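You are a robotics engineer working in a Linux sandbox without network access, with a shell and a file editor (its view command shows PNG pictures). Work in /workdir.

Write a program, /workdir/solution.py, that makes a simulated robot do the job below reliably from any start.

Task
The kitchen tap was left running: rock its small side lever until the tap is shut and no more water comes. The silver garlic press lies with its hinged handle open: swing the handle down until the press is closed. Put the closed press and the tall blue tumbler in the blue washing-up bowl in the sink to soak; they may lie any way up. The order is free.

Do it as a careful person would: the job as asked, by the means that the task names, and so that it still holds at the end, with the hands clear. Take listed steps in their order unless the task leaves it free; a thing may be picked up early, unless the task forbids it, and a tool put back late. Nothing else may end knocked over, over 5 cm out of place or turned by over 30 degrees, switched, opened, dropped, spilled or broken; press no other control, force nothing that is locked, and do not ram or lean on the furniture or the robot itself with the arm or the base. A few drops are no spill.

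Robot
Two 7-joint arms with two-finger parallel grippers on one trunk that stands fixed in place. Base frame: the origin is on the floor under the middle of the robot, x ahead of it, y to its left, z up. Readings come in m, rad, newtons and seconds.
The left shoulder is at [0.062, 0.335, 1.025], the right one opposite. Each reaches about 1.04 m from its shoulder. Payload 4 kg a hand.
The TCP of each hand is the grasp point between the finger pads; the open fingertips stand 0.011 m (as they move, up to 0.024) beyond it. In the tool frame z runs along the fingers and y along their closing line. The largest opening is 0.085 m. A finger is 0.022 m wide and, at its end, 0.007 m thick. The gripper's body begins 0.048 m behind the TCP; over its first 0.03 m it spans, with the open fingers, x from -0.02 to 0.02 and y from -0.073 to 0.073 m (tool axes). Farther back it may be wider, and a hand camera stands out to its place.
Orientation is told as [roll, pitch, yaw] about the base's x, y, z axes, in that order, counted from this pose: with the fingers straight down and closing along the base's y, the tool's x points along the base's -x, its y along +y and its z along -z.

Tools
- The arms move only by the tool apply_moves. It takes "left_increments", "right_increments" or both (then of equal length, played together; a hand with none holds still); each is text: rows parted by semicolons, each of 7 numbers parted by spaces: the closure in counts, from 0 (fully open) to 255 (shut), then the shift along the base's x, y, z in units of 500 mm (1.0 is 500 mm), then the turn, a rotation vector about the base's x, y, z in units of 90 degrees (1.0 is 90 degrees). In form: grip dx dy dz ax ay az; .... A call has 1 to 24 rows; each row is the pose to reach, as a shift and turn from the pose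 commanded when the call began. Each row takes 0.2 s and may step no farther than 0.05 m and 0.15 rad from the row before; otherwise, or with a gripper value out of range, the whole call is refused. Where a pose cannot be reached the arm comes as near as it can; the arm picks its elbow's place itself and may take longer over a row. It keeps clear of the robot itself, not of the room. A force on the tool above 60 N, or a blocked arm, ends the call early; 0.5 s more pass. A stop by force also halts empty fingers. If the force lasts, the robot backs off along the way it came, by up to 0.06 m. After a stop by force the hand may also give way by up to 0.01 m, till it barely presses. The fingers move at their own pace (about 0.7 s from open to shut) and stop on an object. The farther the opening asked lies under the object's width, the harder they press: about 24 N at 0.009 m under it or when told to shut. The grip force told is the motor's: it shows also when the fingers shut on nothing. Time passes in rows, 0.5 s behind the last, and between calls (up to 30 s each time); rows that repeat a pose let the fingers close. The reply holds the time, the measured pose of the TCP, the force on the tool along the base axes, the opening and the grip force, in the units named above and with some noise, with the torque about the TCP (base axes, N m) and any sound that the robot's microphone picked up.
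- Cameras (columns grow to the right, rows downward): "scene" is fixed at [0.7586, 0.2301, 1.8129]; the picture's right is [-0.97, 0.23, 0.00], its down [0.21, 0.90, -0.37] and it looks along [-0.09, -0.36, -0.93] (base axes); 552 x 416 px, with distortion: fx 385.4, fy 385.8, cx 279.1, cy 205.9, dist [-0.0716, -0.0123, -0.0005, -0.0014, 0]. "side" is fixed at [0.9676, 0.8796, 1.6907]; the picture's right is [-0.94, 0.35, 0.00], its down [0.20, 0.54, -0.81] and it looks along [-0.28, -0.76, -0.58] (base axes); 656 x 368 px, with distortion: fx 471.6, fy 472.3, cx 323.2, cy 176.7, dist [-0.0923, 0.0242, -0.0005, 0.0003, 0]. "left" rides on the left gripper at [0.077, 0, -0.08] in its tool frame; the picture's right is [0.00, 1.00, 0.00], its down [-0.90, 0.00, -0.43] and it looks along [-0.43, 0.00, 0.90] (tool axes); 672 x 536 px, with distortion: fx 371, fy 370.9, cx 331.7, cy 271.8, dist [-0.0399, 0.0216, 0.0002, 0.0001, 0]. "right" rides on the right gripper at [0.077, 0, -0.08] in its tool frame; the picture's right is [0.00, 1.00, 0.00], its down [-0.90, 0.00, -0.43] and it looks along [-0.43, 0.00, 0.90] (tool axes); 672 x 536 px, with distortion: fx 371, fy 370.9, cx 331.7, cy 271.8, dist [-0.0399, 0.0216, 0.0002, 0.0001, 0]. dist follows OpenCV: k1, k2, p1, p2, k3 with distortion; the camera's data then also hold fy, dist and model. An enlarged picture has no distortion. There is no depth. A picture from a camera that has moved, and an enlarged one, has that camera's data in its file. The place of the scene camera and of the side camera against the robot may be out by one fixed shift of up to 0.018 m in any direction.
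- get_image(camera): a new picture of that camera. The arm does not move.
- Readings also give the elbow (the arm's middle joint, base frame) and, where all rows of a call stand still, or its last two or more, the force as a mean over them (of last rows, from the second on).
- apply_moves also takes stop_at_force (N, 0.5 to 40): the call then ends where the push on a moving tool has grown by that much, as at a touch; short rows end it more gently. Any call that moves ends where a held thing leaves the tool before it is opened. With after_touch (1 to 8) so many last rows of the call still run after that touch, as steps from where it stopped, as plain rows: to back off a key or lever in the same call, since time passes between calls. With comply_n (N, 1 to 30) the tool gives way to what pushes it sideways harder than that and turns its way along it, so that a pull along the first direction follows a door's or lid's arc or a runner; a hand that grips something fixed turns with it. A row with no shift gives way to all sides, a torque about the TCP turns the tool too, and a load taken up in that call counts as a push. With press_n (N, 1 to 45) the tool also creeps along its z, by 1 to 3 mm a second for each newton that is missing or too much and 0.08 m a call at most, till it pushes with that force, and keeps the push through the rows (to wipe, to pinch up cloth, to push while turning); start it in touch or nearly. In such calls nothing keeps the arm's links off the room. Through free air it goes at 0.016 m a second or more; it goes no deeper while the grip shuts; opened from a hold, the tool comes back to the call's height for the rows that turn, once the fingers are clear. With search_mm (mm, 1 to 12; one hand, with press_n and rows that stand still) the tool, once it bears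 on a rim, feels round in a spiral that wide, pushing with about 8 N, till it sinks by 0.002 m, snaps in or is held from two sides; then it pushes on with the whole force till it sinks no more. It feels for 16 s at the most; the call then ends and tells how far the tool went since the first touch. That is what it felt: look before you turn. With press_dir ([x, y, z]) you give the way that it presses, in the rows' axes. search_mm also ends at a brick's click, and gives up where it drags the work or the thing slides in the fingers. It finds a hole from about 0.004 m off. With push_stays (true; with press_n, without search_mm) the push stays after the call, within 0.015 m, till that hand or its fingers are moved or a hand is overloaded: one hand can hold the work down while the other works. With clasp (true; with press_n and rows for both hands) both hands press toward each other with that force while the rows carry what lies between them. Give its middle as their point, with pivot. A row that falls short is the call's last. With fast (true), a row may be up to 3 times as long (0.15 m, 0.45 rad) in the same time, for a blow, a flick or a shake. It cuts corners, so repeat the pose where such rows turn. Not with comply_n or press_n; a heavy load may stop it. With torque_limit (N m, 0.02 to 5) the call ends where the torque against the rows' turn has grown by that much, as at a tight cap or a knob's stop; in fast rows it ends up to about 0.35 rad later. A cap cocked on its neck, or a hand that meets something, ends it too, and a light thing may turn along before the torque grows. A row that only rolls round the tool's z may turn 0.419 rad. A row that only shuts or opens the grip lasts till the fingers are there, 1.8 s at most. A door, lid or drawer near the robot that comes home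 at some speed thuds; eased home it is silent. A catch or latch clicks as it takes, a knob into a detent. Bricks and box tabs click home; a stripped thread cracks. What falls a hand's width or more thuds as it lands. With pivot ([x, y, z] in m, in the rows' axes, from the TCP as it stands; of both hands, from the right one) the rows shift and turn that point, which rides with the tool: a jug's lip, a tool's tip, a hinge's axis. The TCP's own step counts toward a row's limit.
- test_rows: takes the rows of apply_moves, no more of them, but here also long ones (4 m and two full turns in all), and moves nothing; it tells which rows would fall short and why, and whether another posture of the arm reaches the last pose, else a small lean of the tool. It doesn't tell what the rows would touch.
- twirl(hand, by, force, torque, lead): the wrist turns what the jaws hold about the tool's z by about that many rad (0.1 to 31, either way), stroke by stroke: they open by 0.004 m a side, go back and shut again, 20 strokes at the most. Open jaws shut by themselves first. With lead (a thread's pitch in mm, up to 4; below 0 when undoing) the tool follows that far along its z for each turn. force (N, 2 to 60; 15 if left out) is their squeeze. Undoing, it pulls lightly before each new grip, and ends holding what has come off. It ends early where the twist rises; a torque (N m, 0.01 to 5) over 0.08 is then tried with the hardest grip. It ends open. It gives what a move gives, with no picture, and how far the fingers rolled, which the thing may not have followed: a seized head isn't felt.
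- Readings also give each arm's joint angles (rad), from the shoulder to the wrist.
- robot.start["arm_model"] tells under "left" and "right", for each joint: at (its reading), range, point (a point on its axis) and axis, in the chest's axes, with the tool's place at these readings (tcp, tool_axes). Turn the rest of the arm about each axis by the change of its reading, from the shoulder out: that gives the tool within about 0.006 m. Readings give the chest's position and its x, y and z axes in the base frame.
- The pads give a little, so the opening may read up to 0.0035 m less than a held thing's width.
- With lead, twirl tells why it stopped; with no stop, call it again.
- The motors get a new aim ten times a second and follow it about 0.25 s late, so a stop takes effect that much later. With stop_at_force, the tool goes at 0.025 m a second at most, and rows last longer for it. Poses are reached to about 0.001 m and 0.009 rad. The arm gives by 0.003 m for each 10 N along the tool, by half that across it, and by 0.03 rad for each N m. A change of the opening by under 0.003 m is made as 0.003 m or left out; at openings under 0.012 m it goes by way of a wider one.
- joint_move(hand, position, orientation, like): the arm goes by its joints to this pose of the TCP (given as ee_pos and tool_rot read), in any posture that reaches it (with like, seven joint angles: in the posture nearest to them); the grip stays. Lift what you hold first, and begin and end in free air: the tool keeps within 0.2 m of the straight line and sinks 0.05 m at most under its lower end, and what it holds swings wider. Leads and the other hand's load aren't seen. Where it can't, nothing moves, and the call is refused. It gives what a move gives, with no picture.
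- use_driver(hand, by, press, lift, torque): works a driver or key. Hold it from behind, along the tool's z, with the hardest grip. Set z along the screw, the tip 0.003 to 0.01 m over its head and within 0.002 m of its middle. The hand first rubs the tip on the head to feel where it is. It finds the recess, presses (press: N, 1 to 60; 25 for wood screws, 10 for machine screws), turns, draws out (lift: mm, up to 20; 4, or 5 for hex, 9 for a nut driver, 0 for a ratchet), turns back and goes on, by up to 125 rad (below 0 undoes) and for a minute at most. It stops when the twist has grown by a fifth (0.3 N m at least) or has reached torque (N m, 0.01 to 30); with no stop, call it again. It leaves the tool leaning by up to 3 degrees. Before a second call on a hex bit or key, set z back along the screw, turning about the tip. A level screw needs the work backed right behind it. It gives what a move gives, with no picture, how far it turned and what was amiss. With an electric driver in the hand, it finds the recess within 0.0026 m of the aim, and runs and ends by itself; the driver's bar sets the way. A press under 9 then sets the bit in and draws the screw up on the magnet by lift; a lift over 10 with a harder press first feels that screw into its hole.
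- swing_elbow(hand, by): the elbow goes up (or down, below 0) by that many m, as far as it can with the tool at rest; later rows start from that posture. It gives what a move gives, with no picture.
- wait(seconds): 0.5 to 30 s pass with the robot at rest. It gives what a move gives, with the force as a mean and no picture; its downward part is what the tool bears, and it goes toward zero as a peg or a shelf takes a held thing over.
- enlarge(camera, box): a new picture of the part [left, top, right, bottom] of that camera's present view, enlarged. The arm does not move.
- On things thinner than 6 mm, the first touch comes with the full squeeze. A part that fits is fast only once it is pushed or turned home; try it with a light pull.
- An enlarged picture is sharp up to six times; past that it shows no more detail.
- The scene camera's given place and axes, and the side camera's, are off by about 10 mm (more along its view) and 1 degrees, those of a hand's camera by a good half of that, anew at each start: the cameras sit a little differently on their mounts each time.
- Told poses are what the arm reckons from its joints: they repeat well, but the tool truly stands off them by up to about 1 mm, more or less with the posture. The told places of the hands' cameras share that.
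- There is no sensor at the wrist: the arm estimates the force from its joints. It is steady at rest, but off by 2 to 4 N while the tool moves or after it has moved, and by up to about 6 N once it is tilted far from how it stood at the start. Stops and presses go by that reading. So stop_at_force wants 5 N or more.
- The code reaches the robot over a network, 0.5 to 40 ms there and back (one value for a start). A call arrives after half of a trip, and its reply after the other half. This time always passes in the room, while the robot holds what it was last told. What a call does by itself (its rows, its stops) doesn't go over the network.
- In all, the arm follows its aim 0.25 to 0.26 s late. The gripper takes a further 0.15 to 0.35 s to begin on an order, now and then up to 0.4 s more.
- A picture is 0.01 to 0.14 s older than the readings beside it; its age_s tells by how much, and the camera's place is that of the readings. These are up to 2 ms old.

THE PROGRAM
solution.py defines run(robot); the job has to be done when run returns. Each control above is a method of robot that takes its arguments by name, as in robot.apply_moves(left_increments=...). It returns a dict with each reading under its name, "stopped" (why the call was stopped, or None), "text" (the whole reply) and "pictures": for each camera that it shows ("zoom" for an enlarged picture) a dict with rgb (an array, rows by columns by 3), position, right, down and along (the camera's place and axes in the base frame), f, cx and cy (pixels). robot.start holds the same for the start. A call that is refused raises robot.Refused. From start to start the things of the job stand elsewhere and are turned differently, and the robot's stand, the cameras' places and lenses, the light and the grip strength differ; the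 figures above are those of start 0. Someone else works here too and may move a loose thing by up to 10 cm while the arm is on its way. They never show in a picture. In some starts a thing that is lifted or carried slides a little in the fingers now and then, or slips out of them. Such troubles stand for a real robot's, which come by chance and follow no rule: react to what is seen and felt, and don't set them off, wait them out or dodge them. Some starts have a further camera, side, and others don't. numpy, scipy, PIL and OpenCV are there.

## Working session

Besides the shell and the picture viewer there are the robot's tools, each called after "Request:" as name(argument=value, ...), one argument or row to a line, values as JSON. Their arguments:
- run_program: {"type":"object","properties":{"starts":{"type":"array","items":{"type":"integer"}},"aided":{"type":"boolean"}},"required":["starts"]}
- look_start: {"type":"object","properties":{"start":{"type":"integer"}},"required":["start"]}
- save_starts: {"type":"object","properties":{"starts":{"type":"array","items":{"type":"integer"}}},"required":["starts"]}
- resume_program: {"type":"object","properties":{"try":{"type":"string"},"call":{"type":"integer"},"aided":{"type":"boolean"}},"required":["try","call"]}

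Start 0 reads:
t: 0.0
left_ee_pos: [0.3558, 0.1221, 1.1998]
left_tool_rot: [0.0, 0.0, -0.002]
left_force: [0.0, 0.0, 0.0]
left_ft_torque: [0.0, 0.0, 0.0]
left_gripper_width: 0.0851
left_gripper_force: 0.1
left_joint angles: [0.443, 0.138, -0.204, 1.22, 0.028, 1.785, 2.503]
left_elbow: [0.1129, 0.3108, 1.4421]
right_ee_pos: [0.3917, -0.2406, 1.1848]
right_tool_rot: [0.0, 0.0, 0.0]
right_force: [0.0, 0.0, 0.0]
right_ft_torque: [0.0, 0.0, 0.0]
right_gripper_width: 0.0851
right_gripper_force: 0.2
right_joint angles: [2.215, -0.305, 1.55, 1.361, 0.312, 1.777, 2.541]
right_elbow: [0.1411, -0.4199, 1.4281]
chest position: [-0.0, -0.0, 1.0249]
chest axes: [[1.0, -0.0004, 0.0], [0.0004, 1.0, 0.0], [0.0, 0.0, 1.0]]
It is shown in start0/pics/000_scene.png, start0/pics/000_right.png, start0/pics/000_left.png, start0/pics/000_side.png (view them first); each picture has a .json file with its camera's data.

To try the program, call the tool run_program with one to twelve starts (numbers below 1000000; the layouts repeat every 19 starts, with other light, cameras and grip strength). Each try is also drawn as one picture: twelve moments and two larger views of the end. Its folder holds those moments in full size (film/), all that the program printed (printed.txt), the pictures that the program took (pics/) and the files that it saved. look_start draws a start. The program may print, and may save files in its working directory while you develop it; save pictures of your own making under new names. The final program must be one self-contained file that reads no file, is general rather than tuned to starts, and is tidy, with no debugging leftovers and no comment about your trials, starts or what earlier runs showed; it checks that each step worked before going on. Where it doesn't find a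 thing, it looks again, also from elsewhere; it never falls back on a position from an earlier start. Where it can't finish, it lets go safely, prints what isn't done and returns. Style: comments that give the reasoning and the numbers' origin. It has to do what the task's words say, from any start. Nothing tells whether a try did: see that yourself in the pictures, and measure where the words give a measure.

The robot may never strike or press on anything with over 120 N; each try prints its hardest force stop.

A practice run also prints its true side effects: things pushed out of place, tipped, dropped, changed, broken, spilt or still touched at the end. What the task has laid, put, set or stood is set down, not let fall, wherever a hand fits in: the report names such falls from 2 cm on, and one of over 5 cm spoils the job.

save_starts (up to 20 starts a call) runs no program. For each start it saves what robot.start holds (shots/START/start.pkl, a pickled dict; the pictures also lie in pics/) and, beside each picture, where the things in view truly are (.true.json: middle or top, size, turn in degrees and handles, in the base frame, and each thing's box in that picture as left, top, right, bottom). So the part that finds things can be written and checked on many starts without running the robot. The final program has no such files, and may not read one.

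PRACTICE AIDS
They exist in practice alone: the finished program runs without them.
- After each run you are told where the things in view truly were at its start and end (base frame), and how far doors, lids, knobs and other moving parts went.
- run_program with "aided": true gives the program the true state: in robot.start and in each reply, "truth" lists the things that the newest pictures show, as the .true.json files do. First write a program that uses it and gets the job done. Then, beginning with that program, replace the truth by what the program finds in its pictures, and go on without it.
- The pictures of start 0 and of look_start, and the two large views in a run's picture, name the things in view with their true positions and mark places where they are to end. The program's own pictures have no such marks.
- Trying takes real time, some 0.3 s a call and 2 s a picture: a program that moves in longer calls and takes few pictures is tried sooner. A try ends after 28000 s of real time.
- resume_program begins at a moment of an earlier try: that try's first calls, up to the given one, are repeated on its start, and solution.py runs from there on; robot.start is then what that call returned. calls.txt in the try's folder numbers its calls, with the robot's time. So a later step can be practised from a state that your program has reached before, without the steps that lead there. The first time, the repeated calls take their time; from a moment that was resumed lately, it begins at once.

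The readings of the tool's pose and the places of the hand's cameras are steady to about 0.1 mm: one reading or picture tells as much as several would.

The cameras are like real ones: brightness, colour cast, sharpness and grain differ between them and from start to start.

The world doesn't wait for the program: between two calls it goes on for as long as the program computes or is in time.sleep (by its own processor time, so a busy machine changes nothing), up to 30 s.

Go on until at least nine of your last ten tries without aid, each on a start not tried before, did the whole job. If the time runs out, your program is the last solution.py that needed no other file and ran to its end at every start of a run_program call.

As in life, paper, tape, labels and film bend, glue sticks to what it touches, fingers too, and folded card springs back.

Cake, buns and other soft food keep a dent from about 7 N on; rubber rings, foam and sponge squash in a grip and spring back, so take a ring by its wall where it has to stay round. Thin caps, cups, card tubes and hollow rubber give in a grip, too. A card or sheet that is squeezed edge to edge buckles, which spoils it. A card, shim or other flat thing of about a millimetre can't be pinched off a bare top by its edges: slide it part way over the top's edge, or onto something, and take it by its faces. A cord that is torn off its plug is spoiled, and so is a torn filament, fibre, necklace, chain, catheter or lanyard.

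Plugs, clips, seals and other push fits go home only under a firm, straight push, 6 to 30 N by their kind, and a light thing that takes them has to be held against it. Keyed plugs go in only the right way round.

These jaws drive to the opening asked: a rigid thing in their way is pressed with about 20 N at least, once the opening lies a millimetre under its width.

```bash
cd /workdir; ls -laR . | head -50; for f in start0/pics/*.json; do echo $f; cat $f; echo; done; nproc; free -g; python3 -c "import cv2, scipy, numpy; print(cv2.__version__, scipy.__version__, numpy.__version__)"; pip list 2>/dev/null
```

```text
.:
total 16
drwxr-xr-x  4 agent agent 4096 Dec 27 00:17 .
drwxr-xr-x 22 root  root  4096 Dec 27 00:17 ..
drwxr-xr-x  2 agent agent 4096 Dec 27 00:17 pics
drwxr-xr-x  3 agent agent 4096 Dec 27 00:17 start0

./pics:
total 8
drwxr-xr-x 2 agent agent 4096 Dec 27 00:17 .
drwxr-xr-x 4 agent agent 4096 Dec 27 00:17 ..

./start0:
total 12
drwxr-xr-x 3 agent agent 4096 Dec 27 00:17 .
drwxr-xr-x 4 agent agent 4096 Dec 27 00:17 ..
drwxr-xr-x 2 agent agent 4096 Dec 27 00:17 pics

./start0/pics:
total 1676
drwxr-xr-x 2 agent agent   4096 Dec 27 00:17 .
drwxr-xr-x 3 agent agent   4096 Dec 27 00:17 ..
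-rw-r--r-- 1 agent agent    275 Jan  1  1970 000_left.json
-rw-r--r-- 1 agent agent 520304 Jan  1  1970 000_left.png
-rw-r--r-- 1 agent agent    273 Jan  1  1970 000_right.json
-rw-r--r-- 1 agent agent 410324 Jan  1  1970 000_right.png
-rw-r--r-- 1 agent agent    278 Jan  1  1970 000_scene.json
-rw-r--r-- 1 agent agent 373745 Jan  1  1970 000_scene.png
-rw-r--r-- 1 agent agent    276 Jan  1  1970 000_side.json
-rw-r--r-- 1 agent agent 375750 Jan  1  1970 000_side.png
start0/pics/000_left.json
{"position": [0.2795, 0.1222, 1.2804], "right": [0.0017, 1.0, -0.0009], "down": [0.9032, -0.0012, 0.4293], "along": [0.4293, -0.0016, -0.9032], "f": 371.0, "cx": 331.7, "cy": 271.8, "fy": 370.9, "dist": [-0.0399, 0.0216, 0.0002, 0.0001, 0], "model": "radial", "age_s": 0.085}
start0/pics/000_right.json
{"position": [0.315, -0.2408, 1.2653], "right": [0.0014, 1.0, -0.0002], "down": [0.9033, -0.0012, 0.429], "along": [0.429, -0.0008, -0.9033], "f": 371.0, "cx": 331.7, "cy": 271.8, "fy": 370.9, "dist": [-0.0399, 0.0216, 0.0002, 0.0001, 0], "model": "radial", "age_s": 0.077}
start0/pics/000_scene.json
{"position": [0.7586, 0.2301, 1.8129], "right": [-0.9732, 0.2299, 0.0], "down": [0.2132, 0.9025, -0.3742], "along": [-0.086, -0.3642, -0.9274], "f": 385.4, "cx": 279.1, "cy": 205.9, "fy": 385.8, "dist": [-0.0716, -0.0123, -0.0005, -0.0014, 0], "model": "radial", "age_s": 0.096}
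start0/pics/000_side.json
{"position": [0.9676, 0.8796, 1.6907], "right": [-0.9382, 0.3462, 0.0], "down": [0.201, 0.5448, -0.8141], "along": [-0.2818, -0.7638, -0.5807], "f": 471.6, "cx": 323.2, "cy": 176.7, "fy": 472.3, "dist": [-0.0923, 0.0242, -0.0005, 0.0003, 0], "model": "radial", "age_s": 0.073}
2
               total        used        free      shared  buff/cache   available
Mem:               3           0           3           0           0           3
Swap:              0           0           0
4.12.0 1.16.1 2.3.5
```

View /workdir/start0/pics/000_scene.png

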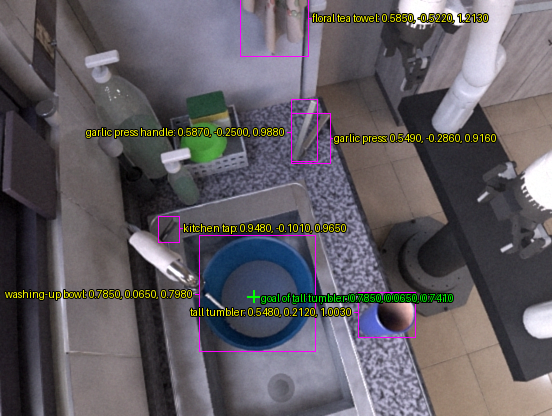

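View /workdir/start0/pics/000_side.png

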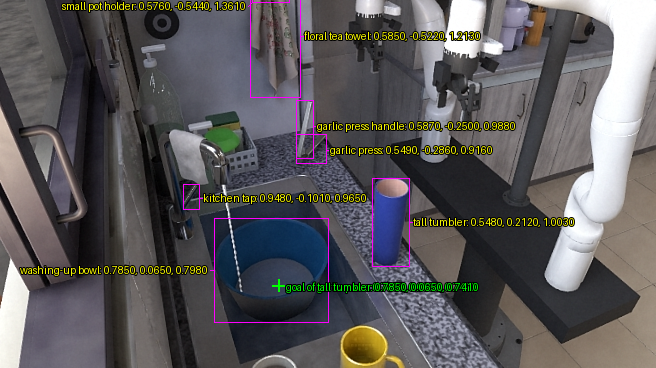

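View /workdir/start0/pics/000_left.png

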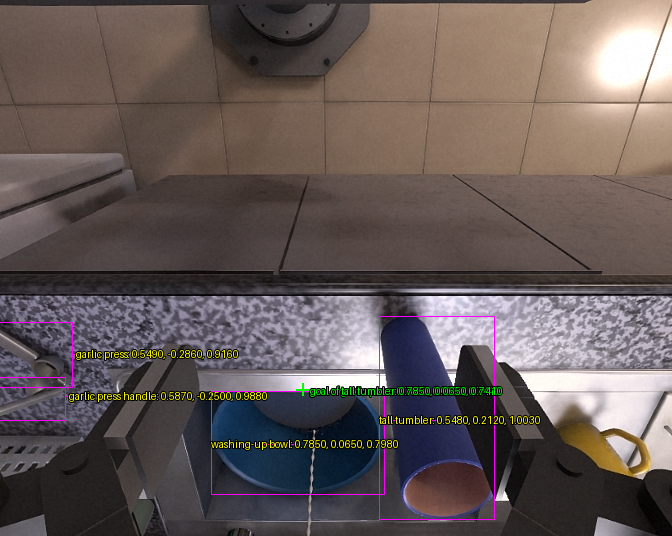

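View /workdir/start0/pics/000_right.png

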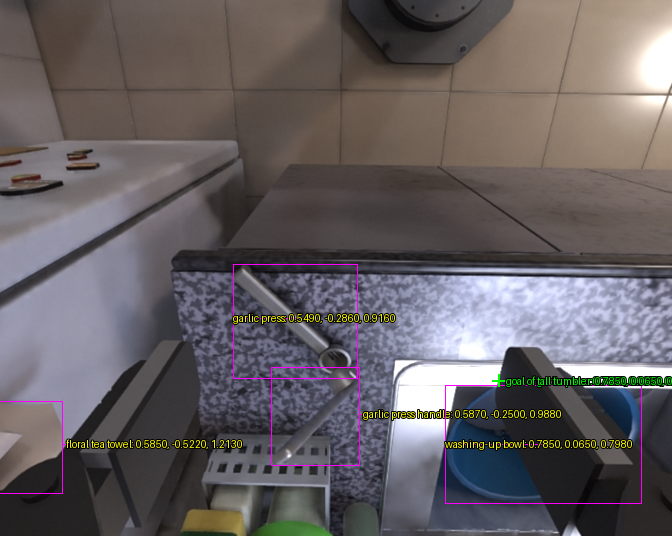

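Request:
save_starts(
  starts=[0,1,2,3,4,5,6,7,8,9,10,11,12,13,14,15,16,17,18],
)

```text
shots/0: start.pkl, pics/000_scene.true.json, pics/000_right.true.json, pics/000_left.true.json, pics/000_side.true.json
shots/1: start.pkl, pics/000_scene.true.json, pics/000_right.true.json, pics/000_left.true.json, pics/000_side.true.json
shots/2: start.pkl, pics/000_scene.true.json, pics/000_right.true.json, pics/000_left.true.json, pics/000_side.true.json
shots/3: start.pkl, pics/000_scene.true.json, pics/000_right.true.json, pics/000_left.true.json, pics/000_side.true.json
shots/4: start.pkl, pics/000_scene.true.json, pics/000_right.true.json, pics/000_left.true.json, pics/000_side.true.json
shots/5: start.pkl, pics/000_scene.true.json, pics/000_right.true.json, pics/000_left.true.json, pics/000_side.true.json
shots/6: start.pkl, pics/000_scene.true.json, pics/000_right.true.json, pics/000_left.true.json, pics/000_side.true.json
shots/7: start.pkl, pics/000_scene.true.json, pics/000_right.true.json, pics/000_left.true.json, pics/000_side.true.json
shots/8: start.pkl, pics/000_scene.true.json, pics/000_right.true.json, pics/000_left.true.json, pics/000_side.true.json
shots/9: start.pkl, pics/000_scene.true.json, pics/000_right.true.json, pics/000_left.true.json, pics/000_side.true.json
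shots/10: start.pkl, pics/000_scene.true.json, pics/000_right.true.json, pics/000_left.true.json, pics/000_side.true.json
shots/11: start.pkl, pics/000_scene.true.json, pics/000_right.true.json, pics/000_left.true.json, pics/000_side.true.json
shots/12: start.pkl, pics/000_scene.true.json, pics/000_right.true.json, pics/000_left.true.json, pics/000_side.true.json
shots/13: start.pkl, pics/000_scene.true.json, pics/000_right.true.json, pics/000_left.true.json, pics/000_side.true.json
shots/14: start.pkl, pics/000_scene.true.json, pics/000_right.true.json, pics/000_left.true.json, pics/000_side.true.json
shots/15: start.pkl, pics/000_scene.true.json, pics/000_right.true.json, pics/000_left.true.json, pics/000_side.true.json
shots/16: start.pkl, pics/000_scene.true.json, pics/000_right.true.json, pics/000_left.true.json, pics/000_side.true.json
shots/17: start.pkl, pics/000_scene.true.json, pics/000_right.true.json, pics/000_left.true.json, pics/000_side.true.json
shots/18: start.pkl, pics/000_scene.true.json, pics/000_right.true.json, pics/000_left.true.json, pics/000_side.true.json
```

```bash
cd /workdir; ls -R shots/0; cat shots/0/pics/000_scene.true.json; echo; python3 -c "
import pickle
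s=pickle.load(open('shots/0/start.pkl','rb'))
for k,v in s.items():
    if k=='pictures':
        for c,p in v.items(): print(c,{a:(b if a!='rgb' else b.shape) for a,b in p.items()})
    else: print(k,repr(v))
"
```

```text
shots/0:
pics
start.pkl

shots/0/pics:
000_left.json
000_left.png
000_left.true.json
000_right.json
000_right.png
000_right.true.json
000_scene.json
000_scene.png
000_scene.true.json
000_side.json
000_side.png
000_side.true.json
{"time_s": 0.0, "things": [{"name": "kitchen tap", "centre": [0.948, -0.101, 0.965], "handles": [[0.934, -0.106, 0.98]], "moves": "turns", "axis": [0.0, 1.0, 0.0], "pivot": [0.975, -0.092, 0.938], "now": 14.0, "shut_open": [0.0, 40.0], "box": [158, 216, 179, 242]}, {"name": "garlic press handle", "centre": [0.587, -0.25, 0.988], "handles": [[0.566, -0.269, 1.044]], "moves": "turns", "axis": [-0.69, 0.73, 0.0], "pivot": [0.61, -0.228, 0.924], "now": 59.9, "shut_open": [0.0, 115.0], "box": [291, 99, 317, 161]}, {"name": "garlic press", "centre": [0.549, -0.286, 0.916], "size": [0.036, 0.178, 0.025], "yaw": -47.0, "tilt": 0, "foot_top_z": [0.903, 0.928], "box": [291, 113, 330, 163]}, {"name": "washing-up bowl", "centre": [0.785, 0.065, 0.798], "size": [0.282, 0.275, 0.131], "yaw": 180.0, "tilt": 0, "foot_top_z": [0.733, 0.864], "box": [199, 235, 315, 351]}, {"name": "tall tumbler", "centre": [0.548, 0.212, 1.003], "size": [0.07, 0.071, 0.2], "yaw": 176.0, "tilt": 0, "foot_top_z": [0.903, 1.103], "box": [358, 292, 415, 337]}, {"name": "floral tea towel", "centre": [0.585, -0.522, 1.213], "corners": [[0.491, -0.556, 1.106], [0.655, -0.552, 1.194], [0.664, -0.487, 1.19], [0.525, -0.473, 1.085]], "top_z": 1.485, "own_corners": [[0.584, -0.535, 1.485], [0.655, -0.552, 1.194], [0.596, -0.524, 0.989], [0.491, -0.556, 1.106]], "lies_open":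 0.11, "box": [240, -19, 308, 56]}, {"name": "small pot holder", "centre": [0.576, -0.544, 1.361], "corners": [[0.631, -0.542, 1.363], [0.631, -0.542, 1.363], [0.522, -0.529, 1.361], [0.522, -0.529, 1.361]], "top_z": 1.424, "own_corners": [[0.575, -0.545, 1.424], [0.522, -0.529, 1.361], [0.577, -0.541, 1.301], [0.631, -0.542, 1.363]], "lies_open": 0.34}]}
stopped None
text 't: 0.0\nleft_ee_pos: [0.3558, 0.1221, 1.1998]\nleft_tool_rot: [0.0, 0.0, -0.002]\nleft_force: [0.0, 0.0, 0.0]\nleft_ft_torque: [0.0, 0.0, 0.0]\nleft_gripper_width: 0.0851\nleft_gripper_force: 0.1\nleft_joint angles: [0.443, 0.138, -0.204, 1.22, 0.028, 1.785, 2.503]\nleft_elbow: [0.1129, 0.3108, 1.4421]\nright_ee_pos: [0.3917, -0.2406, 1.1848]\nright_tool_rot: [0.0, 0.0, 0.0]\nright_force: [0.0, 0.0, 0.0]\nright_ft_torque: [0.0, 0.0, 0.0]\nright_gripper_width: 0.0851\nright_gripper_force: 0.2\nright_joint angles: [2.215, -0.305, 1.55, 1.361, 0.312, 1.777, 2.541]\nright_elbow: [0.1411, -0.4199, 1.4281]\nchest position: [-0.0, -0.0, 1.0249]\nchest axes: [[1.0, -0.0004, 0.0], [0.0004, 1.0, 0.0], [0.0, 0.0, 1.0]]'
t 0.0
left_ee_pos [0.3558, 0.1221, 1.1998]
left_tool_rot [0.0, 0.0, -0.002]
left_force [0.0, 0.0, 0.0]
left_ft_torque [0.0, 0.0, 0.0]
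left_gripper_width 0.0851
left_gripper_force 0.1
left_joint angles [0.443, 0.138, -0.204, 1.22, 0.028, 1.785, 2.503]
left_elbow [0.1129, 0.3108, 1.4421]
right_ee_pos [0.3917, -0.2406, 1.1848]
right_tool_rot [0.0, 0.0, 0.0]
right_force [0.0, 0.0, 0.0]
right_ft_torque [0.0, 0.0, 0.0]
right_gripper_width 0.0851
right_gripper_force 0.2
right_joint angles [2.215, -0.305, 1.55, 1.361, 0.312, 1.777, 2.541]
right_elbow [0.1411, -0.4199, 1.4281]
chest position [-0.0, -0.0, 1.0249]
chest axes [[1.0, -0.0004, 0.0], [0.0004, 1.0, 0.0], [0.0, 0.0, 1.0]]
scene {'position': array([0.7586, 0.2301, 1.8129]), 'right': array([-0.9732,  0.2299,  0.    ]), 'down': array([ 0.2132,  0.9025, -0.3742]), 'along': array([-0.086 , -0.3642, -0.9274]), 'f': 385.4, 'cx': 279.1, 'cy': 205.9, 'fy': 385.8, 'dist': array([-0.0716, -0.0123, -0.0005, -0.0014,  0.    ]), 'model': 'radial', 'age_s': 0.096, 'rgb': (416, 552, 3)}
right {'position': array([ 0.315 , -0.2408,  1.2653]), 'right': array([ 1.4e-03,  1.0e+00, -2.0e-04]), 'down': array([ 0.9033, -0.0012,  0.429 ]), 'along': array([ 4.290e-01, -8.000e-04, -9.033e-01]), 'f': 371.0, 'cx': 331.7, 'cy': 271.8, 'fy': 370.9, 'dist': array([-0.0399,  0.0216,  0.0002,  0.0001,  0.    ]), 'model': 'radial', 'age_s': 0.077, 'rgb': (536, 672, 3)}
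left {'position': array([0.2795, 0.1222, 1.2804]), 'right': array([ 1.7e-03,  1.0e+00, -9.0e-04]), 'down': array([ 0.9032, -0.0012,  0.4293]), 'along': array([ 0.4293, -0.0016, -0.9032]), 'f': 371.0, 'cx': 331.7, 'cy': 271.8, 'fy': 370.9, 'dist': array([-0.0399,  0.0216,  0.0002,  0.0001,  0.    ]), 'model': 'radial', 'age_s': 0.085, 'rgb': (536, 672, 3)}
side {'position': array([0.9676, 0.8796, 1.6907]), 'right': array([-0.9382,  0.3462,  0.    ]), 'down': array([ 0.201 ,  0.5448, -0.8141]), 'along': array([-0.2818, -0.7638, -0.5807]), 'f': 471.6, 'cx': 323.2, 'cy': 176.7, 'fy': 472.3, 'dist': array([-0.0923,  0.0242, -0.0005,  0.0003,  0.    ]), 'model': 'radial', 'age_s': 0.073, 'rgb': (368, 656, 3)}
arm_model {'left': {'at': [0.44384, 0.13753, -0.20385, 1.21999, 0.0288, 1.78634, 2.50263], 'range': [[-3.05433, 3.05433], [-2.19911, 2.19911], [-3.05433, 3.05433], [0.03491, 2.53073], [-3.05433, 3.05433], [-2.04204, 2.04204], [-3.05433, 3.05433]], 'point': [[0.06, 0.33, -0.1284], [0.0623, 0.3349, 0.0], [0.0911, 0.3282, 0.2084], [0.1133, 0.3108, 0.417], [0.2728, 0.1841, 0.4618], [0.3557, 0.1222, 0.4845], [0.3557, 0.1221, 0.3171]], 'axis': [[0.0, 0.0, -1.0], [0.4294, 0.9031, 0.0], [0.1238, -0.0588, 0.9906], [0.6016, 0.7983, -0.0277], [0.7836, -0.5831, 0.2144], [0.5969, 0.8023, 0.0003], [0.0006, -0.0001, -1.0]], 'slides': [False, False, False, False, False, False, False], 'tcp': [0.3558, 0.1221, 0.175], 'tool_axes': [[-1.0, 0.0007, -0.0006], [0.0007, 1.0, -0.0001], [0.0006, -0.0001, -1.0]]}, 'right': {'at': [2.21395, -0.30578, 1.54898, 1.36153, 0.31224, 1.7764, 2.5412], 'range': [[-3.05433, 3.05433], [-2.19911, 2.19911], [-3.05433, 3.05433], [0.03491, 2.53073], [-3.05433, 3.05433], [-2.04204, 2.04204], [-3.05433, 3.05433]], 'point': [[0.06, -0.33, -0.1284], [0.0643, -0.3268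, 0.0], [0.1074, -0.3736, 0.2006], [0.1416, -0.4195, 0.4032], [0.3063, -0.2996, 0.4477], [0.3917, -0.2409, 0.4694], [0.3917, -0.2406, 0.3019]], 'axis': [[0.0, 0.0, 1.0], [-0.8002, -0.5997, 0.0], [-0.1806, 0.2409, -0.9536], [-0.5892, 0.7499, 0.301], [-0.8079, -0.5527, -0.2045], [-0.5647, 0.8253, 0.0004], [-0.0001, -0.0005, 1.0]], 'slides': [False, False, False, False, False, False, False], 'tcp': [0.3917, -0.2406, 0.1599], 'tool_axes': [[-1.0, 0.0003, -0.0001], [0.0003, 1.0, 0.0005], [0.0001, 0.0005, -1.0]]}}
```

```bash
cd /workdir; cat > dump.py <<'E'
import pickle,json,glob,sys
import numpy as np
for i in range(19):
    s=pickle.load(open(f'shots/{i}/start.pkl','rb'))
    th={}
    for f in glob.glob(f'shots/{i}/pics/*.true.json'):
        for t in json.load(open(f))['things']: th[t['name']]=t
    print('==',i,list(s['pictures']), s['left_ee_pos'],s['left_tool_rot'],s['right_ee_pos'],s['right_tool_rot'],s['chest position'],s['chest axes'][0])
    print('   scene',s['pictures']['scene']['position'],s['pictures']['scene']['along'],s['pictures']['scene']['f'],s['pictures']['scene']['rgb'].shape, s['pictures']['left']['f'],s['pictures']['left']['rgb'].shape)
    for n,t in th.items():
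        if 'towel' in n or 'holder' in n: continue
        print('  ',n,{k:v for k,v in t.items() if k not in('name','box','moves','shut_open')})
E
python3 dump.py
```

```text
== 0 ['scene', 'right', 'left', 'side'] [0.3558, 0.1221, 1.1998] [0.0, 0.0, -0.002] [0.3917, -0.2406, 1.1848] [0.0, 0.0, 0.0] [-0.0, -0.0, 1.0249] [1.0, -0.0004, 0.0]
   scene [0.7586 0.2301 1.8129] [-0.086  -0.3642 -0.9274] 385.4 (416, 552, 3) 371.0 (536, 672, 3)
   kitchen tap {'centre': [0.948, -0.101, 0.965], 'handles': [[0.934, -0.106, 0.98]], 'axis': [0.0, 1.0, 0.0], 'pivot': [0.975, -0.092, 0.938], 'now': 14.0}
   garlic press handle {'centre': [0.587, -0.25, 0.988], 'handles': [[0.566, -0.269, 1.044]], 'axis': [-0.69, 0.73, 0.0], 'pivot': [0.61, -0.228, 0.924], 'now': 59.9}
   garlic press {'centre': [0.549, -0.286, 0.916], 'size': [0.036, 0.178, 0.025], 'yaw': -47.0, 'tilt': 0, 'foot_top_z': [0.903, 0.928]}
   washing-up bowl {'centre': [0.785, 0.065, 0.798], 'size': [0.282, 0.275, 0.131], 'yaw': 180.0, 'tilt': 0, 'foot_top_z': [0.733, 0.864]}
   tall tumbler {'centre': [0.548, 0.212, 1.003], 'size': [0.07, 0.071, 0.2], 'yaw': 176.0, 'tilt': 0, 'foot_top_z': [0.903, 1.103]}
== 1 ['scene', 'right', 'left', 'side'] [0.4575, 0.0471, 1.1562] [-0.002, -0.002, 0.0] [0.3849, -0.2518, 1.1555] [-0.002, 0.0, 0.0] [0.0002, 0.0001, 1.0248] [1.0, -0.0004, 0.0]
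   scene [0.5275 0.3024 1.8313] [ 0.0462 -0.4411 -0.8963] 399.5 (416, 552, 3) 371.0 (536, 672, 3)
   kitchen tap {'centre': [0.948, -0.301, 0.965], 'handles': [[0.934, -0.306, 0.98]], 'axis': [0.0, 1.0, 0.0], 'pivot': [0.975, -0.292, 0.938], 'now': 14.0}
   garlic press handle {'centre': [0.51, -0.301, 0.988], 'handles': [[0.517, -0.273, 1.044]], 'axis': [0.97, -0.24, 0.0], 'pivot': [0.503, -0.331, 0.924], 'now': 59.9}
   garlic press {'centre': [0.523, -0.25, 0.916], 'size': [0.036, 0.178, 0.025], 'yaw': 166.0, 'tilt': 0, 'foot_top_z': [0.903, 0.928]}
   washing-up bowl {'centre': [0.785, -0.135, 0.798], 'size': [0.282, 0.275, 0.131], 'yaw': 180.0, 'tilt': 0, 'foot_top_z': [0.733, 0.864]}
   tall tumbler {'centre': [0.546, 0.213, 1.003], 'size': [0.07, 0.071, 0.2], 'yaw': 35.0, 'tilt': 0, 'foot_top_z': [0.903, 1.103]}
   mug {'centre': [0.717, 0.28, 0.952], 'size': [0.111, 0.079, 0.092], 'yaw': 140.0, 'tilt': 0, 'foot_top_z': [0.906, 0.998]}
== 2 ['scene', 'right', 'left', 'side'] [0.3686, 0.0757, 1.1554] [0.0, -0.002, -0.002] [0.2676, -0.2642, 1.265] [0.0, 0.0, -0.002] [-0.0, 0.0001, 1.0247] [1.0, -0.0004, 0.0]
   scene [0.5377 0.162  1.8797] [-0.029  -0.2849 -0.9581] 310.2 (416, 552, 3) 371.0 (536, 672, 3)
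   kitchen tap {'centre': [0.948, -0.201, 0.965], 'handles': [[0.934, -0.206, 0.98]], 'axis': [0.0, 1.0, 0.0], 'pivot': [0.975, -0.192, 0.938], 'now': 14.0}
   garlic press handle {'centre': [0.551, -0.496, 0.988], 'handles': [[0.57, -0.475, 1.044]], 'axis': [0.75, -0.67, 0.0], 'pivot': [0.53, -0.52, 0.924], 'now': 59.9}
   garlic press {'centre': [0.586, -0.457, 0.916], 'size': [0.036, 0.178, 0.025], 'yaw': 138.0, 'tilt': 0, 'foot_top_z': [0.903, 0.928]}
   washing-up bowl {'centre': [0.785, -0.035, 0.798], 'size': [0.282, 0.275, 0.131], 'yaw': 180.0, 'tilt': 0, 'foot_top_z': [0.733, 0.864]}
   tall tumbler {'centre': [0.526, 0.313, 1.003], 'size': [0.07, 0.071, 0.2], 'yaw': -28.0, 'tilt': 0, 'foot_top_z': [0.903, 1.103]}
== 3 ['scene', 'right', 'left', 'side'] [0.3689, 0.0735, 1.1992] [-0.001, 0.0, 0.0] [0.4089, -0.211, 1.1551] [0.0, 0.0, -0.002] [0.0001, 0.0001, 1.0249] [1.0, -0.0004, 0.0]
   scene [0.6117 0.3133 1.9195] [ 0.0211 -0.1758 -0.9842] 330.5 (416, 552, 3) 371.0 (536, 672, 3)
   kitchen tap {'centre': [0.948, -0.151, 0.965], 'handles': [[0.934, -0.156, 0.98]], 'axis': [0.0, 1.0, 0.0], 'pivot': [0.975, -0.142, 0.938], 'now': 14.0}
   garlic press handle {'centre': [0.509, -0.284, 0.988], 'handles': [[0.515, -0.256, 1.044]], 'axis': [0.98, -0.22, 0.0], 'pivot': [0.503, -0.315, 0.924], 'now': 59.9}
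   garlic press {'centre': [0.521, -0.233, 0.916], 'size': [0.036, 0.178, 0.025], 'yaw': 168.0, 'tilt': 0, 'foot_top_z': [0.903, 0.928]}
   washing-up bowl {'centre': [0.785, 0.015, 0.798], 'size': [0.282, 0.275, 0.131], 'yaw': 180.0, 'tilt': 0, 'foot_top_z': [0.733, 0.864]}
   tall tumbler {'centre': [0.539, 0.53, 1.003], 'size': [0.07, 0.071, 0.2], 'yaw': 50.0, 'tilt': 0, 'foot_top_z': [0.903, 1.103]}
== 4 ['scene', 'right', 'left', 'side'] [0.3708, 0.0608, 1.1551] [0.0, 0.0, -0.002] [0.3223, -0.1951, 1.2333] [-0.002, 0.002, -0.002] [-0.0001, 0.0, 1.0249] [1.0, -0.0004, 0.0]
   scene [ 0.7996 -0.0096  1.8663] [-0.243  -0.0603 -0.9682] 368.7 (416, 552, 3) 371.0 (536, 672, 3)
   kitchen tap {'centre': [0.948, -0.101, 0.965], 'handles': [[0.934, -0.106, 0.98]], 'axis': [0.0, 1.0, 0.0], 'pivot': [0.975, -0.092, 0.938], 'now': 14.0}
   garlic press handle {'centre': [0.502, -0.214, 0.988], 'handles': [[0.512, -0.241, 1.044]], 'axis': [-0.94, -0.35, 0.0], 'pivot': [0.491, -0.185, 0.924], 'now': 59.9}
   garlic press {'centre': [0.52, -0.264, 0.916], 'size': [0.036, 0.178, 0.025], 'yaw': 20.0, 'tilt': 0, 'foot_top_z': [0.903, 0.928]}
   washing-up bowl {'centre': [0.785, 0.065, 0.798], 'size': [0.282, 0.275, 0.131], 'yaw': 180.0, 'tilt': 0, 'foot_top_z': [0.733, 0.864]}
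   tall tumbler {'centre': [0.547, 0.134, 1.003], 'size': [0.07, 0.071, 0.2], 'yaw': -108.0, 'tilt': 0, 'foot_top_z': [0.903, 1.103]}
== 5 ['scene', 'right', 'left', 'side'] [0.3721, 0.0552, 1.155] [0.0, 0.0, -0.002] [0.3705, -0.2721, 1.1924] [0.0, 0.0, -0.002] [0.0, -0.0001, 1.0249] [1.0, -0.0004, 0.0]
   scene [0.6408 0.0735 1.874 ] [ 0.0536 -0.1994 -0.9785] 346.3 (416, 552, 3) 371.0 (536, 672, 3)
   kitchen tap {'centre': [0.948, -0.101, 0.965], 'handles': [[0.934, -0.106, 0.98]], 'axis': [0.0, 1.0, 0.0], 'pivot': [0.975, -0.092, 0.938], 'now': 14.0}
   garlic press handle {'centre': [0.641, -0.381, 0.988], 'handles': [[0.613, -0.378, 1.044]], 'axis': [0.12, 0.99, 0.0], 'pivot': [0.673, -0.385, 0.924], 'now': 59.9}
   garlic press {'centre': [0.589, -0.375, 0.916], 'size': [0.036, 0.178, 0.025], 'yaw': -97.0, 'tilt': 0, 'foot_top_z': [0.903, 0.928]}
   washing-up bowl {'centre': [0.785, 0.065, 0.798], 'size': [0.282, 0.275, 0.131], 'yaw': 180.0, 'tilt': 0, 'foot_top_z': [0.733, 0.864]}
   tall tumbler {'centre': [0.544, 0.227, 1.003], 'size': [0.07, 0.071, 0.2], 'yaw': -164.0, 'tilt': 0, 'foot_top_z': [0.903, 1.103]}
== 6 ['scene', 'right', 'left', 'side'] [0.3718, 0.0592, 1.1551] [0.0, 0.0, 0.0] [0.4014, -0.3667, 1.1555] [0.0, -0.002, 0.0] [-0.0001, -0.0, 1.0248] [1.0, -0.0004, 0.0]
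   scene [0.4962 0.13   1.932 ] [ 0.101  -0.1183 -0.9878] 328.8 (416, 552, 3) 371.0 (536, 672, 3)
   kitchen tap {'centre': [0.948, -0.201, 0.965], 'handles': [[0.934, -0.206, 0.98]], 'axis': [0.0, 1.0, 0.0], 'pivot': [0.975, -0.192, 0.938], 'now': 14.0}
   garlic press handle {'centre': [0.6, -0.471, 0.988], 'handles': [[0.598, -0.442, 1.044]], 'axis': [1.0, 0.07, 0.0], 'pivot': [0.602, -0.502, 0.924], 'now': 59.9}
   garlic press {'centre': [0.597, -0.418, 0.916], 'size': [0.036, 0.178, 0.025], 'yaw': -176.0, 'tilt': 0, 'foot_top_z': [0.903, 0.928]}
   washing-up bowl {'centre': [0.785, -0.035, 0.798], 'size': [0.282, 0.275, 0.131], 'yaw': 180.0, 'tilt': 0, 'foot_top_z': [0.733, 0.864]}
   tall tumbler {'centre': [0.516, 0.442, 1.003], 'size': [0.07, 0.071, 0.2], 'yaw': 132.0, 'tilt': 0, 'foot_top_z': [0.903, 1.103]}
   sponge {'centre': [0.798, -0.482, 1.008], 'corners': [[0.753, -0.511, 1.021], [0.843, -0.512, 1.021], [0.843, -0.452, 0.995], [0.754, -0.451, 0.995]], 'top_z': 1.024}
   magnetic list board {'centre': [0.43, -0.802, 1.21], 'size': [0.115, 0.2, 0.016], 'yaw': -90.0, 'tilt': 90, 'foot_top_z': [1.11, 1.31]}
   marker pen {'centre': [0.427, -0.802, 1.239], 'size': [0.088, 0.091, 0.012], 'yaw': -90.0, 'tilt': 90, 'foot_top_z': [1.194, 1.285]}
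== 7 ['scene', 'right', 'left', 'side'] [0.3716, 0.06, 1.1552] [0.0, 0.0, 0.0] [0.3726, -0.2701, 1.1552] [-0.001, -0.002, -0.002] [-0.0001, -0.0001, 1.0249] [1.0, -0.0004, 0.0]
   scene [0.6482 0.1684 1.9561] [-0.0162 -0.2261 -0.974 ] 299.3 (416, 552, 3) 371.0 (536, 672, 3)
   kitchen tap {'centre': [0.948, -0.201, 0.965], 'handles': [[0.934, -0.206, 0.98]], 'axis': [0.0, 1.0, 0.0], 'pivot': [0.975, -0.192, 0.938], 'now': 14.0}
   garlic press handle {'centre': [0.601, -0.328, 0.988], 'handles': [[0.575, -0.341, 1.044]], 'axis': [-0.45, 0.89, 0.0], 'pivot': [0.629, -0.314, 0.924], 'now': 59.9}
   garlic press {'centre': [0.554, -0.352, 0.916], 'size': [0.036, 0.178, 0.025], 'yaw': -63.0, 'tilt': 0, 'foot_top_z': [0.903, 0.928]}
   washing-up bowl {'centre': [0.785, -0.035, 0.798], 'size': [0.282, 0.275, 0.131], 'yaw': 180.0, 'tilt': 0, 'foot_top_z': [0.733, 0.864]}
   tall tumbler {'centre': [0.518, 0.466, 1.003], 'size': [0.07, 0.071, 0.2], 'yaw': -11.0, 'tilt': 0, 'foot_top_z': [0.903, 1.103]}
== 8 ['scene', 'right', 'left', 'side'] [0.3646, 0.0926, 1.186] [0.0, 0.0, -0.002] [0.3337, -0.1741, 1.2126] [0.0, -0.001, 0.0] [0.0001, -0.0002, 1.0248] [1.0, -0.0004, 0.0]
   scene [0.8477 0.1128 1.8311] [-0.2581 -0.2003 -0.9451] 352.7 (416, 552, 3) 371.0 (536, 672, 3)
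   kitchen tap {'centre': [0.948, -0.101, 0.965], 'handles': [[0.934, -0.106, 0.98]], 'axis': [0.0, 1.0, 0.0], 'pivot': [0.975, -0.092, 0.938], 'now': 14.0}
   garlic press handle {'centre': [0.515, -0.291, 0.988], 'handles': [[0.516, -0.262, 1.044]], 'axis': [1.0, -0.04, 0.0], 'pivot': [0.514, -0.322, 0.924], 'now': 59.9}
   garlic press {'centre': [0.517, -0.238, 0.916], 'size': [0.036, 0.178, 0.025], 'yaw': 178.0, 'tilt': 0, 'foot_top_z': [0.903, 0.928]}
   washing-up bowl {'centre': [0.785, 0.065, 0.798], 'size': [0.282, 0.275, 0.131], 'yaw': 180.0, 'tilt': 0, 'foot_top_z': [0.733, 0.864]}
   tall tumbler {'centre': [0.561, 0.135, 1.003], 'size': [0.07, 0.071, 0.2], 'yaw': -71.0, 'tilt': 0, 'foot_top_z': [0.903, 1.103]}
== 9 ['scene', 'right', 'left', 'side'] [0.3534, 0.1285, 1.1552] [0.0, 0.0, 0.0] [0.4179, -0.1916, 1.1558] [0.0, -0.002, 0.002] [0.0001, -0.0002, 1.0247] [1.0, 0.0, 0.0]
   scene [0.6492 0.5022 1.8764] [ 0.0193 -0.3723 -0.9279] 318.1 (416, 552, 3) 371.0 (536, 672, 3)
   kitchen tap {'centre': [0.948, -0.101, 0.965], 'handles': [[0.934, -0.106, 0.98]], 'axis': [0.0, 1.0, 0.0], 'pivot': [0.975, -0.092, 0.938], 'now': 14.0}
   garlic press handle {'centre': [0.562, -0.311, 0.988], 'handles': [[0.55, -0.285, 1.044]], 'axis': [0.91, 0.41, 0.0], 'pivot': [0.575, -0.34, 0.924], 'now': 59.9}
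   garlic press {'centre': [0.541, -0.263, 0.916], 'size': [0.036, 0.178, 0.025], 'yaw': -156.0, 'tilt': 0, 'foot_top_z': [0.903, 0.928]}
   washing-up bowl {'centre': [0.785, 0.065, 0.798], 'size': [0.282, 0.275, 0.131], 'yaw': -180.0, 'tilt': 0, 'foot_top_z': [0.733, 0.864]}
   tall tumbler {'centre': [0.547, 0.559, 1.003], 'size': [0.07, 0.071, 0.2], 'yaw': 146.0, 'tilt': 0, 'foot_top_z': [0.903, 1.103]}
   sponge {'centre': [0.798, -0.381, 1.008], 'corners': [[0.754, -0.411, 1.021], [0.843, -0.411, 1.021], [0.843, -0.351, 0.995], [0.754, -0.351, 0.995]], 'top_z': 1.024}
== 10 ['scene', 'right', 'left', 'side'] [0.3577, 0.1162, 1.1553] [0.0, 0.0, -0.002] [0.3525, -0.1326, 1.1546] [-0.002, 0.002, -0.002] [-0.0001, -0.0, 1.0248] [1.0, -0.0004, 0.0]
   scene [0.7725 0.3152 1.8304] [-0.1081 -0.3232 -0.9401] 377.7 (416, 552, 3) 371.0 (536, 672, 3)
   kitchen tap {'centre': [0.948, -0.101, 0.965], 'handles': [[0.934, -0.106, 0.98]], 'axis': [0.0, 1.0, 0.0], 'pivot': [0.975, -0.092, 0.938], 'now': 14.0}
   garlic press handle {'centre': [0.517, -0.189, 0.988], 'handles': [[0.525, -0.162, 1.044]], 'axis': [0.95, -0.3, 0.0], 'pivot': [0.507, -0.219, 0.924], 'now': 59.9}
   garlic press {'centre': [0.532, -0.139, 0.916], 'size': [0.036, 0.178, 0.025], 'yaw': 163.0, 'tilt': 0, 'foot_top_z': [0.903, 0.928]}
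   washing-up bowl {'centre': [0.785, 0.065, 0.798], 'size': [0.282, 0.275, 0.131], 'yaw': 180.0, 'tilt': 0, 'foot_top_z': [0.733, 0.864]}
   tall tumbler {'centre': [0.559, 0.394, 1.003], 'size': [0.07, 0.071, 0.2], 'yaw': 85.0, 'tilt': 0, 'foot_top_z': [0.903, 1.103]}
== 11 ['scene', 'right', 'left', 'side'] [0.3702, 0.071, 1.1552] [0.0, -0.002, 0.0] [0.3239, -0.1915, 1.2099] [0.0, 0.0, -0.002] [0.0001, 0.0, 1.0248] [1.0, -0.0004, 0.0]
   scene [0.2469 0.4576 2.2281] [ 0.1907 -0.3291 -0.9248] 488.9 (416, 552, 3) 371.0 (536, 672, 3)
   kitchen tap {'centre': [0.948, -0.101, 0.965], 'handles': [[0.934, -0.106, 0.98]], 'axis': [0.0, 1.0, 0.0], 'pivot': [0.975, -0.092, 0.938], 'now': 14.0}
   garlic press handle {'centre': [0.505, -0.274, 0.988], 'handles': [[0.503, -0.302, 1.044]], 'axis': [-1.0, 0.08, 0.0], 'pivot': [0.508, -0.242, 0.924], 'now': 59.9}
   garlic press {'centre': [0.501, -0.326, 0.916], 'size': [0.036, 0.178, 0.025], 'yaw': -5.0, 'tilt': 0, 'foot_top_z': [0.903, 0.928]}
   washing-up bowl {'centre': [0.785, 0.065, 0.798], 'size': [0.282, 0.275, 0.131], 'yaw': 180.0, 'tilt': 0, 'foot_top_z': [0.733, 0.864]}
   tall tumbler {'centre': [0.564, 0.499, 1.003], 'size': [0.07, 0.071, 0.2], 'yaw': 98.0, 'tilt': 0, 'foot_top_z': [0.903, 1.103]}
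== 12 ['scene', 'right', 'left', 'side'] [0.3708, 0.0644, 1.1551] [0.0, 0.0, 0.0] [0.3084, -0.2158, 1.2458] [0.001, 0.0, -0.002] [0.0, 0.0001, 1.0249] [1.0, -0.0004, 0.0]
   scene [ 0.5827 -0.0782  1.8934] [ 0.0205 -0.0984 -0.9949] 425.7 (416, 552, 3) 371.0 (536, 672, 3)
   kitchen tap {'centre': [0.948, -0.151, 0.965], 'handles': [[0.934, -0.156, 0.98]], 'axis': [0.0, 1.0, 0.0], 'pivot': [0.975, -0.142, 0.938], 'now': 14.0}
   garlic press handle {'centre': [0.65, -0.352, 0.988], 'handles': [[0.63, -0.372, 1.044]], 'axis': [-0.7, 0.71, 0.0], 'pivot': [0.673, -0.33, 0.924], 'now': 59.9}
   garlic press {'centre': [0.613, -0.389, 0.916], 'size': [0.036, 0.178, 0.025], 'yaw': -45.0, 'tilt': 0, 'foot_top_z': [0.903, 0.928]}
   washing-up bowl {'centre': [0.785, 0.015, 0.798], 'size': [0.282, 0.275, 0.131], 'yaw': 180.0, 'tilt': 0, 'foot_top_z': [0.733, 0.864]}
   tall tumbler {'centre': [0.559, 0.099, 1.003], 'size': [0.07, 0.071, 0.2], 'yaw': -130.0, 'tilt': 0, 'foot_top_z': [0.903, 1.103]}
== 13 ['scene', 'right', 'left', 'side'] [0.3686, 0.0772, 1.2] [0.0, -0.004, -0.004] [0.3847, -0.2522, 1.1553] [0.0, 0.0, -0.005] [-0.0, -0.0, 1.0248] [1.0, -0.0004, 0.0]
   scene [0.6756 0.1845 1.929 ] [ 0.0163 -0.1914 -0.9814] 306.2 (416, 552, 3) 371.0 (536, 672, 3)
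   kitchen tap {'centre': [0.948, -0.101, 0.965], 'handles': [[0.934, -0.106, 0.98]], 'axis': [0.0, 1.0, 0.0], 'pivot': [0.975, -0.092, 0.938], 'now': 14.0}
   garlic press handle {'centre': [0.57, -0.284, 0.988], 'handles': [[0.58, -0.311, 1.044]], 'axis': [-0.94, -0.34, 0.0], 'pivot': [0.56, -0.255, 0.924], 'now': 59.9}
   garlic press {'centre': [0.588, -0.334, 0.916], 'size': [0.036, 0.178, 0.025], 'yaw': 20.0, 'tilt': 0, 'foot_top_z': [0.903, 0.928]}
   washing-up bowl {'centre': [0.785, 0.065, 0.798], 'size': [0.282, 0.275, 0.131], 'yaw': 180.0, 'tilt': 0, 'foot_top_z': [0.733, 0.864]}
   tall tumbler {'centre': [0.511, 0.446, 1.003], 'size': [0.07, 0.071, 0.2], 'yaw': 125.0, 'tilt': 0, 'foot_top_z': [0.903, 1.103]}
== 14 ['scene', 'right', 'left', 'side'] [0.3653, 0.09, 1.1551] [0.0, 0.0, 0.0] [0.3178, -0.2021, 1.2151] [0.002, 0.0, 0.0] [0.0001, -0.0, 1.0248] [1.0, -0.0004, 0.0]
   scene [0.7527 0.3499 1.8753] [-0.0808 -0.3259 -0.9419] 334.9 (416, 552, 3) 371.0 (536, 672, 3)
   kitchen tap {'centre': [0.948, -0.101, 0.965], 'handles': [[0.934, -0.106, 0.98]], 'axis': [0.0, 1.0, 0.0], 'pivot': [0.975, -0.092, 0.938], 'now': 14.0}
   garlic press handle {'centre': [0.546, -0.223, 0.988], 'handles': [[0.562, -0.247, 1.044]], 'axis': [-0.84, -0.54, 0.0], 'pivot': [0.529, -0.196, 0.924], 'now': 59.9}
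   garlic press {'centre': [0.575, -0.267, 0.916], 'size': [0.036, 0.178, 0.025], 'yaw': 33.0, 'tilt': 0, 'foot_top_z': [0.903, 0.928]}
   washing-up bowl {'centre': [0.785, 0.065, 0.798], 'size': [0.282, 0.275, 0.131], 'yaw': 180.0, 'tilt': 0, 'foot_top_z': [0.733, 0.864]}
   tall tumbler {'centre': [0.543, 0.459, 1.003], 'size': [0.07, 0.071, 0.2], 'yaw': 114.0, 'tilt': 0, 'foot_top_z': [0.903, 1.103]}
== 15 ['scene', 'right', 'left', 'side'] [0.3665, 0.0856, 1.1557] [-0.002, 0.0, 0.001] [0.3724, -0.2694, 1.1551] [0.0, 0.0, -0.002] [-0.0, 0.0001, 1.0249] [1.0, -0.0004, 0.0]
   scene [0.4215 0.1995 1.9127] [ 0.1065 -0.2269 -0.9681] 340.4 (416, 552, 3) 371.0 (536, 672, 3)
   kitchen tap {'centre': [0.948, -0.201, 0.965], 'handles': [[0.934, -0.206, 0.98]], 'axis': [0.0, 1.0, 0.0], 'pivot': [0.975, -0.192, 0.938], 'now': 14.0}
   garlic press handle {'centre': [0.583, -0.458, 0.988], 'handles': [[0.559, -0.442, 1.044]], 'axis': [0.58, 0.81, 0.0], 'pivot': [0.608, -0.477, 0.924], 'now': 59.9}
   garlic press {'centre': [0.54, -0.428, 0.916], 'size': [0.036, 0.178, 0.025], 'yaw': -125.0, 'tilt': 0, 'foot_top_z': [0.903, 0.928]}
   washing-up bowl {'centre': [0.785, -0.035, 0.798], 'size': [0.282, 0.275, 0.131], 'yaw': 180.0, 'tilt': 0, 'foot_top_z': [0.733, 0.864]}
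   tall tumbler {'centre': [0.553, 0.423, 1.003], 'size': [0.07, 0.071, 0.2], 'yaw': 148.0, 'tilt': 0, 'foot_top_z': [0.903, 1.103]}
== 16 ['scene', 'right', 'left', 'side'] [0.3636, 0.0973, 1.1553] [-0.002, -0.002, 0.0] [0.349, -0.1405, 1.1546] [0.0, 0.002, 0.0] [-0.0, 0.0002, 1.0247] [1.0, -0.0004, 0.0]
   scene [0.4501 0.1938 1.855 ] [ 0.2942 -0.1352 -0.9461] 387.2 (416, 552, 3) 371.0 (536, 672, 3)
   kitchen tap {'centre': [0.948, -0.101, 0.965], 'handles': [[0.934, -0.106, 0.98]], 'axis': [0.0, 1.0, 0.0], 'pivot': [0.975, -0.092, 0.938], 'now': 14.0}
   garlic press handle {'centre': [0.562, -0.222, 0.988], 'handles': [[0.59, -0.216, 1.044]], 'axis': [0.21, -0.98, 0.0], 'pivot': [0.531, -0.228, 0.924], 'now': 59.9}
   garlic press {'centre': [0.614, -0.211, 0.916], 'size': [0.036, 0.178, 0.025], 'yaw': 102.0, 'tilt': 0, 'foot_top_z': [0.903, 0.928]}
   washing-up bowl {'centre': [0.785, 0.065, 0.798], 'size': [0.282, 0.275, 0.131], 'yaw': 180.0, 'tilt': 0, 'foot_top_z': [0.733, 0.864]}
   tall tumbler {'centre': [0.531, 0.435, 1.003], 'size': [0.07, 0.071, 0.2], 'yaw': -89.0, 'tilt': 0, 'foot_top_z': [0.903, 1.103]}
== 17 ['scene', 'right', 'left', 'side'] [0.3581, 0.1144, 1.1766] [0.0, 0.0, -0.001] [0.3945, -0.236, 1.1554] [0.001, -0.002, -0.001] [0.0001, -0.0001, 1.0248] [1.0, -0.0004, 0.0]
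   scene [0.7892 0.0281 2.2779] [-0.1215  0.004  -0.9926] 524.6 (416, 552, 3) 371.0 (536, 672, 3)
   kitchen tap {'centre': [0.948, -0.101, 0.965], 'handles': [[0.934, -0.106, 0.98]], 'axis': [0.0, 1.0, 0.0], 'pivot': [0.975, -0.092, 0.938], 'now': 14.0}
   garlic press handle {'centre': [0.519, -0.263, 0.988], 'handles': [[0.517, -0.291, 1.044]], 'axis': [-1.0, 0.05, 0.0], 'pivot': [0.52, -0.231, 0.924], 'now': 59.9}
   garlic press {'centre': [0.516, -0.315, 0.916], 'size': [0.036, 0.178, 0.025], 'yaw': -3.0, 'tilt': 0, 'foot_top_z': [0.903, 0.928]}
   washing-up bowl {'centre': [0.785, 0.065, 0.798], 'size': [0.282, 0.275, 0.131], 'yaw': 180.0, 'tilt': 0, 'foot_top_z': [0.733, 0.864]}
   tall tumbler {'centre': [0.543, 0.385, 1.003], 'size': [0.07, 0.071, 0.2], 'yaw': -15.0, 'tilt': 0, 'foot_top_z': [0.903, 1.103]}
== 18 ['scene', 'right', 'left', 'side'] [0.373, 0.0513, 1.1801] [0.0, 0.0, 0.0] [0.3825, -0.2557, 1.1548] [-0.001, -0.002, -0.003] [-0.0002, -0.0, 1.0248] [1.0, -0.0004, 0.0]
   scene [0.788  0.0721 1.7902] [-0.1806 -0.2451 -0.9525] 373.8 (416, 552, 3) 371.0 (536, 672, 3)
   kitchen tap {'centre': [0.948, -0.201, 0.965], 'handles': [[0.934, -0.206, 0.98]], 'axis': [0.0, 1.0, 0.0], 'pivot': [0.975, -0.192, 0.938], 'now': 14.0}
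   garlic press handle {'centre': [0.648, -0.295, 0.987], 'handles': [[0.651, -0.325, 1.044]], 'axis': [-1.0, -0.08, 0.0], 'pivot': [0.646, -0.264, 0.924], 'now': 59.5}
   garlic press {'centre': [0.652, -0.347, 0.916], 'size': [0.036, 0.178, 0.025], 'yaw': 4.0, 'tilt': 0, 'foot_top_z': [0.903, 0.928]}
   washing-up bowl {'centre': [0.785, -0.035, 0.798], 'size': [0.282, 0.275, 0.131], 'yaw': 180.0, 'tilt': 0, 'foot_top_z': [0.733, 0.864]}
   tall tumbler {'centre': [0.562, 0.149, 1.003], 'size': [0.07, 0.071, 0.2], 'yaw': 88.0, 'tilt': 0, 'foot_top_z': [0.903, 1.103]}
```

```bash
cd /workdir; mkdir -p view; cat > mont.py <<'E'
import cv2,sys,numpy as np
def mont(files,out,cols=3,scale=1.0,labels=None):
    ims=[]
    for i,f in enumerate(files):
        im=cv2.imread(f) if isinstance(f,str) else f
        im=cv2.resize(im,None,fx=scale,fy=scale,interpolation=cv2.INTER_AREA if scale<1 else cv2.INTER_CUBIC)
        lab=labels[i] if labels else (f[-30:] if isinstance(f,str) else str(i))
        cv2.putText(im,lab,(4,14),0,0.5,(0,255,255),1)
        ims.append(im)
    h=max(i.shape[0] for i in ims); w=max(i.shape[1] for i in ims)
    rows=(len(ims)+cols-1)//cols
    M=np.zeros((rows*h,cols*w,3),np.uint8)
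    for k,i in enumerate(ims):
        M[k//cols*h:k//cols*h+i.shape[0],k%cols*w:k%cols*w+i.shape[1]]=i
    cv2.imwrite(out,M)
if __name__=='__main__':
    mont(sys.argv[4:],sys.argv[1],int(sys.argv[2]),float(sys.argv[3]))
E
python3 mont.py view/sc1.png 3 1 shots/{0,1,2,3,4,5,6,7,8}/pics/000_scene.png; python3 mont.py view/sc2.png 4 0.85 shots/{9,10,11,12,13,14,15,16,17,18}/pics/000_scene.png;  python3 mont.py view/sd1.png 3 0.9 shots/{0,1,2,3,4,5,6,7,8}/pics/000_side.png
```

```text
(no output)
```

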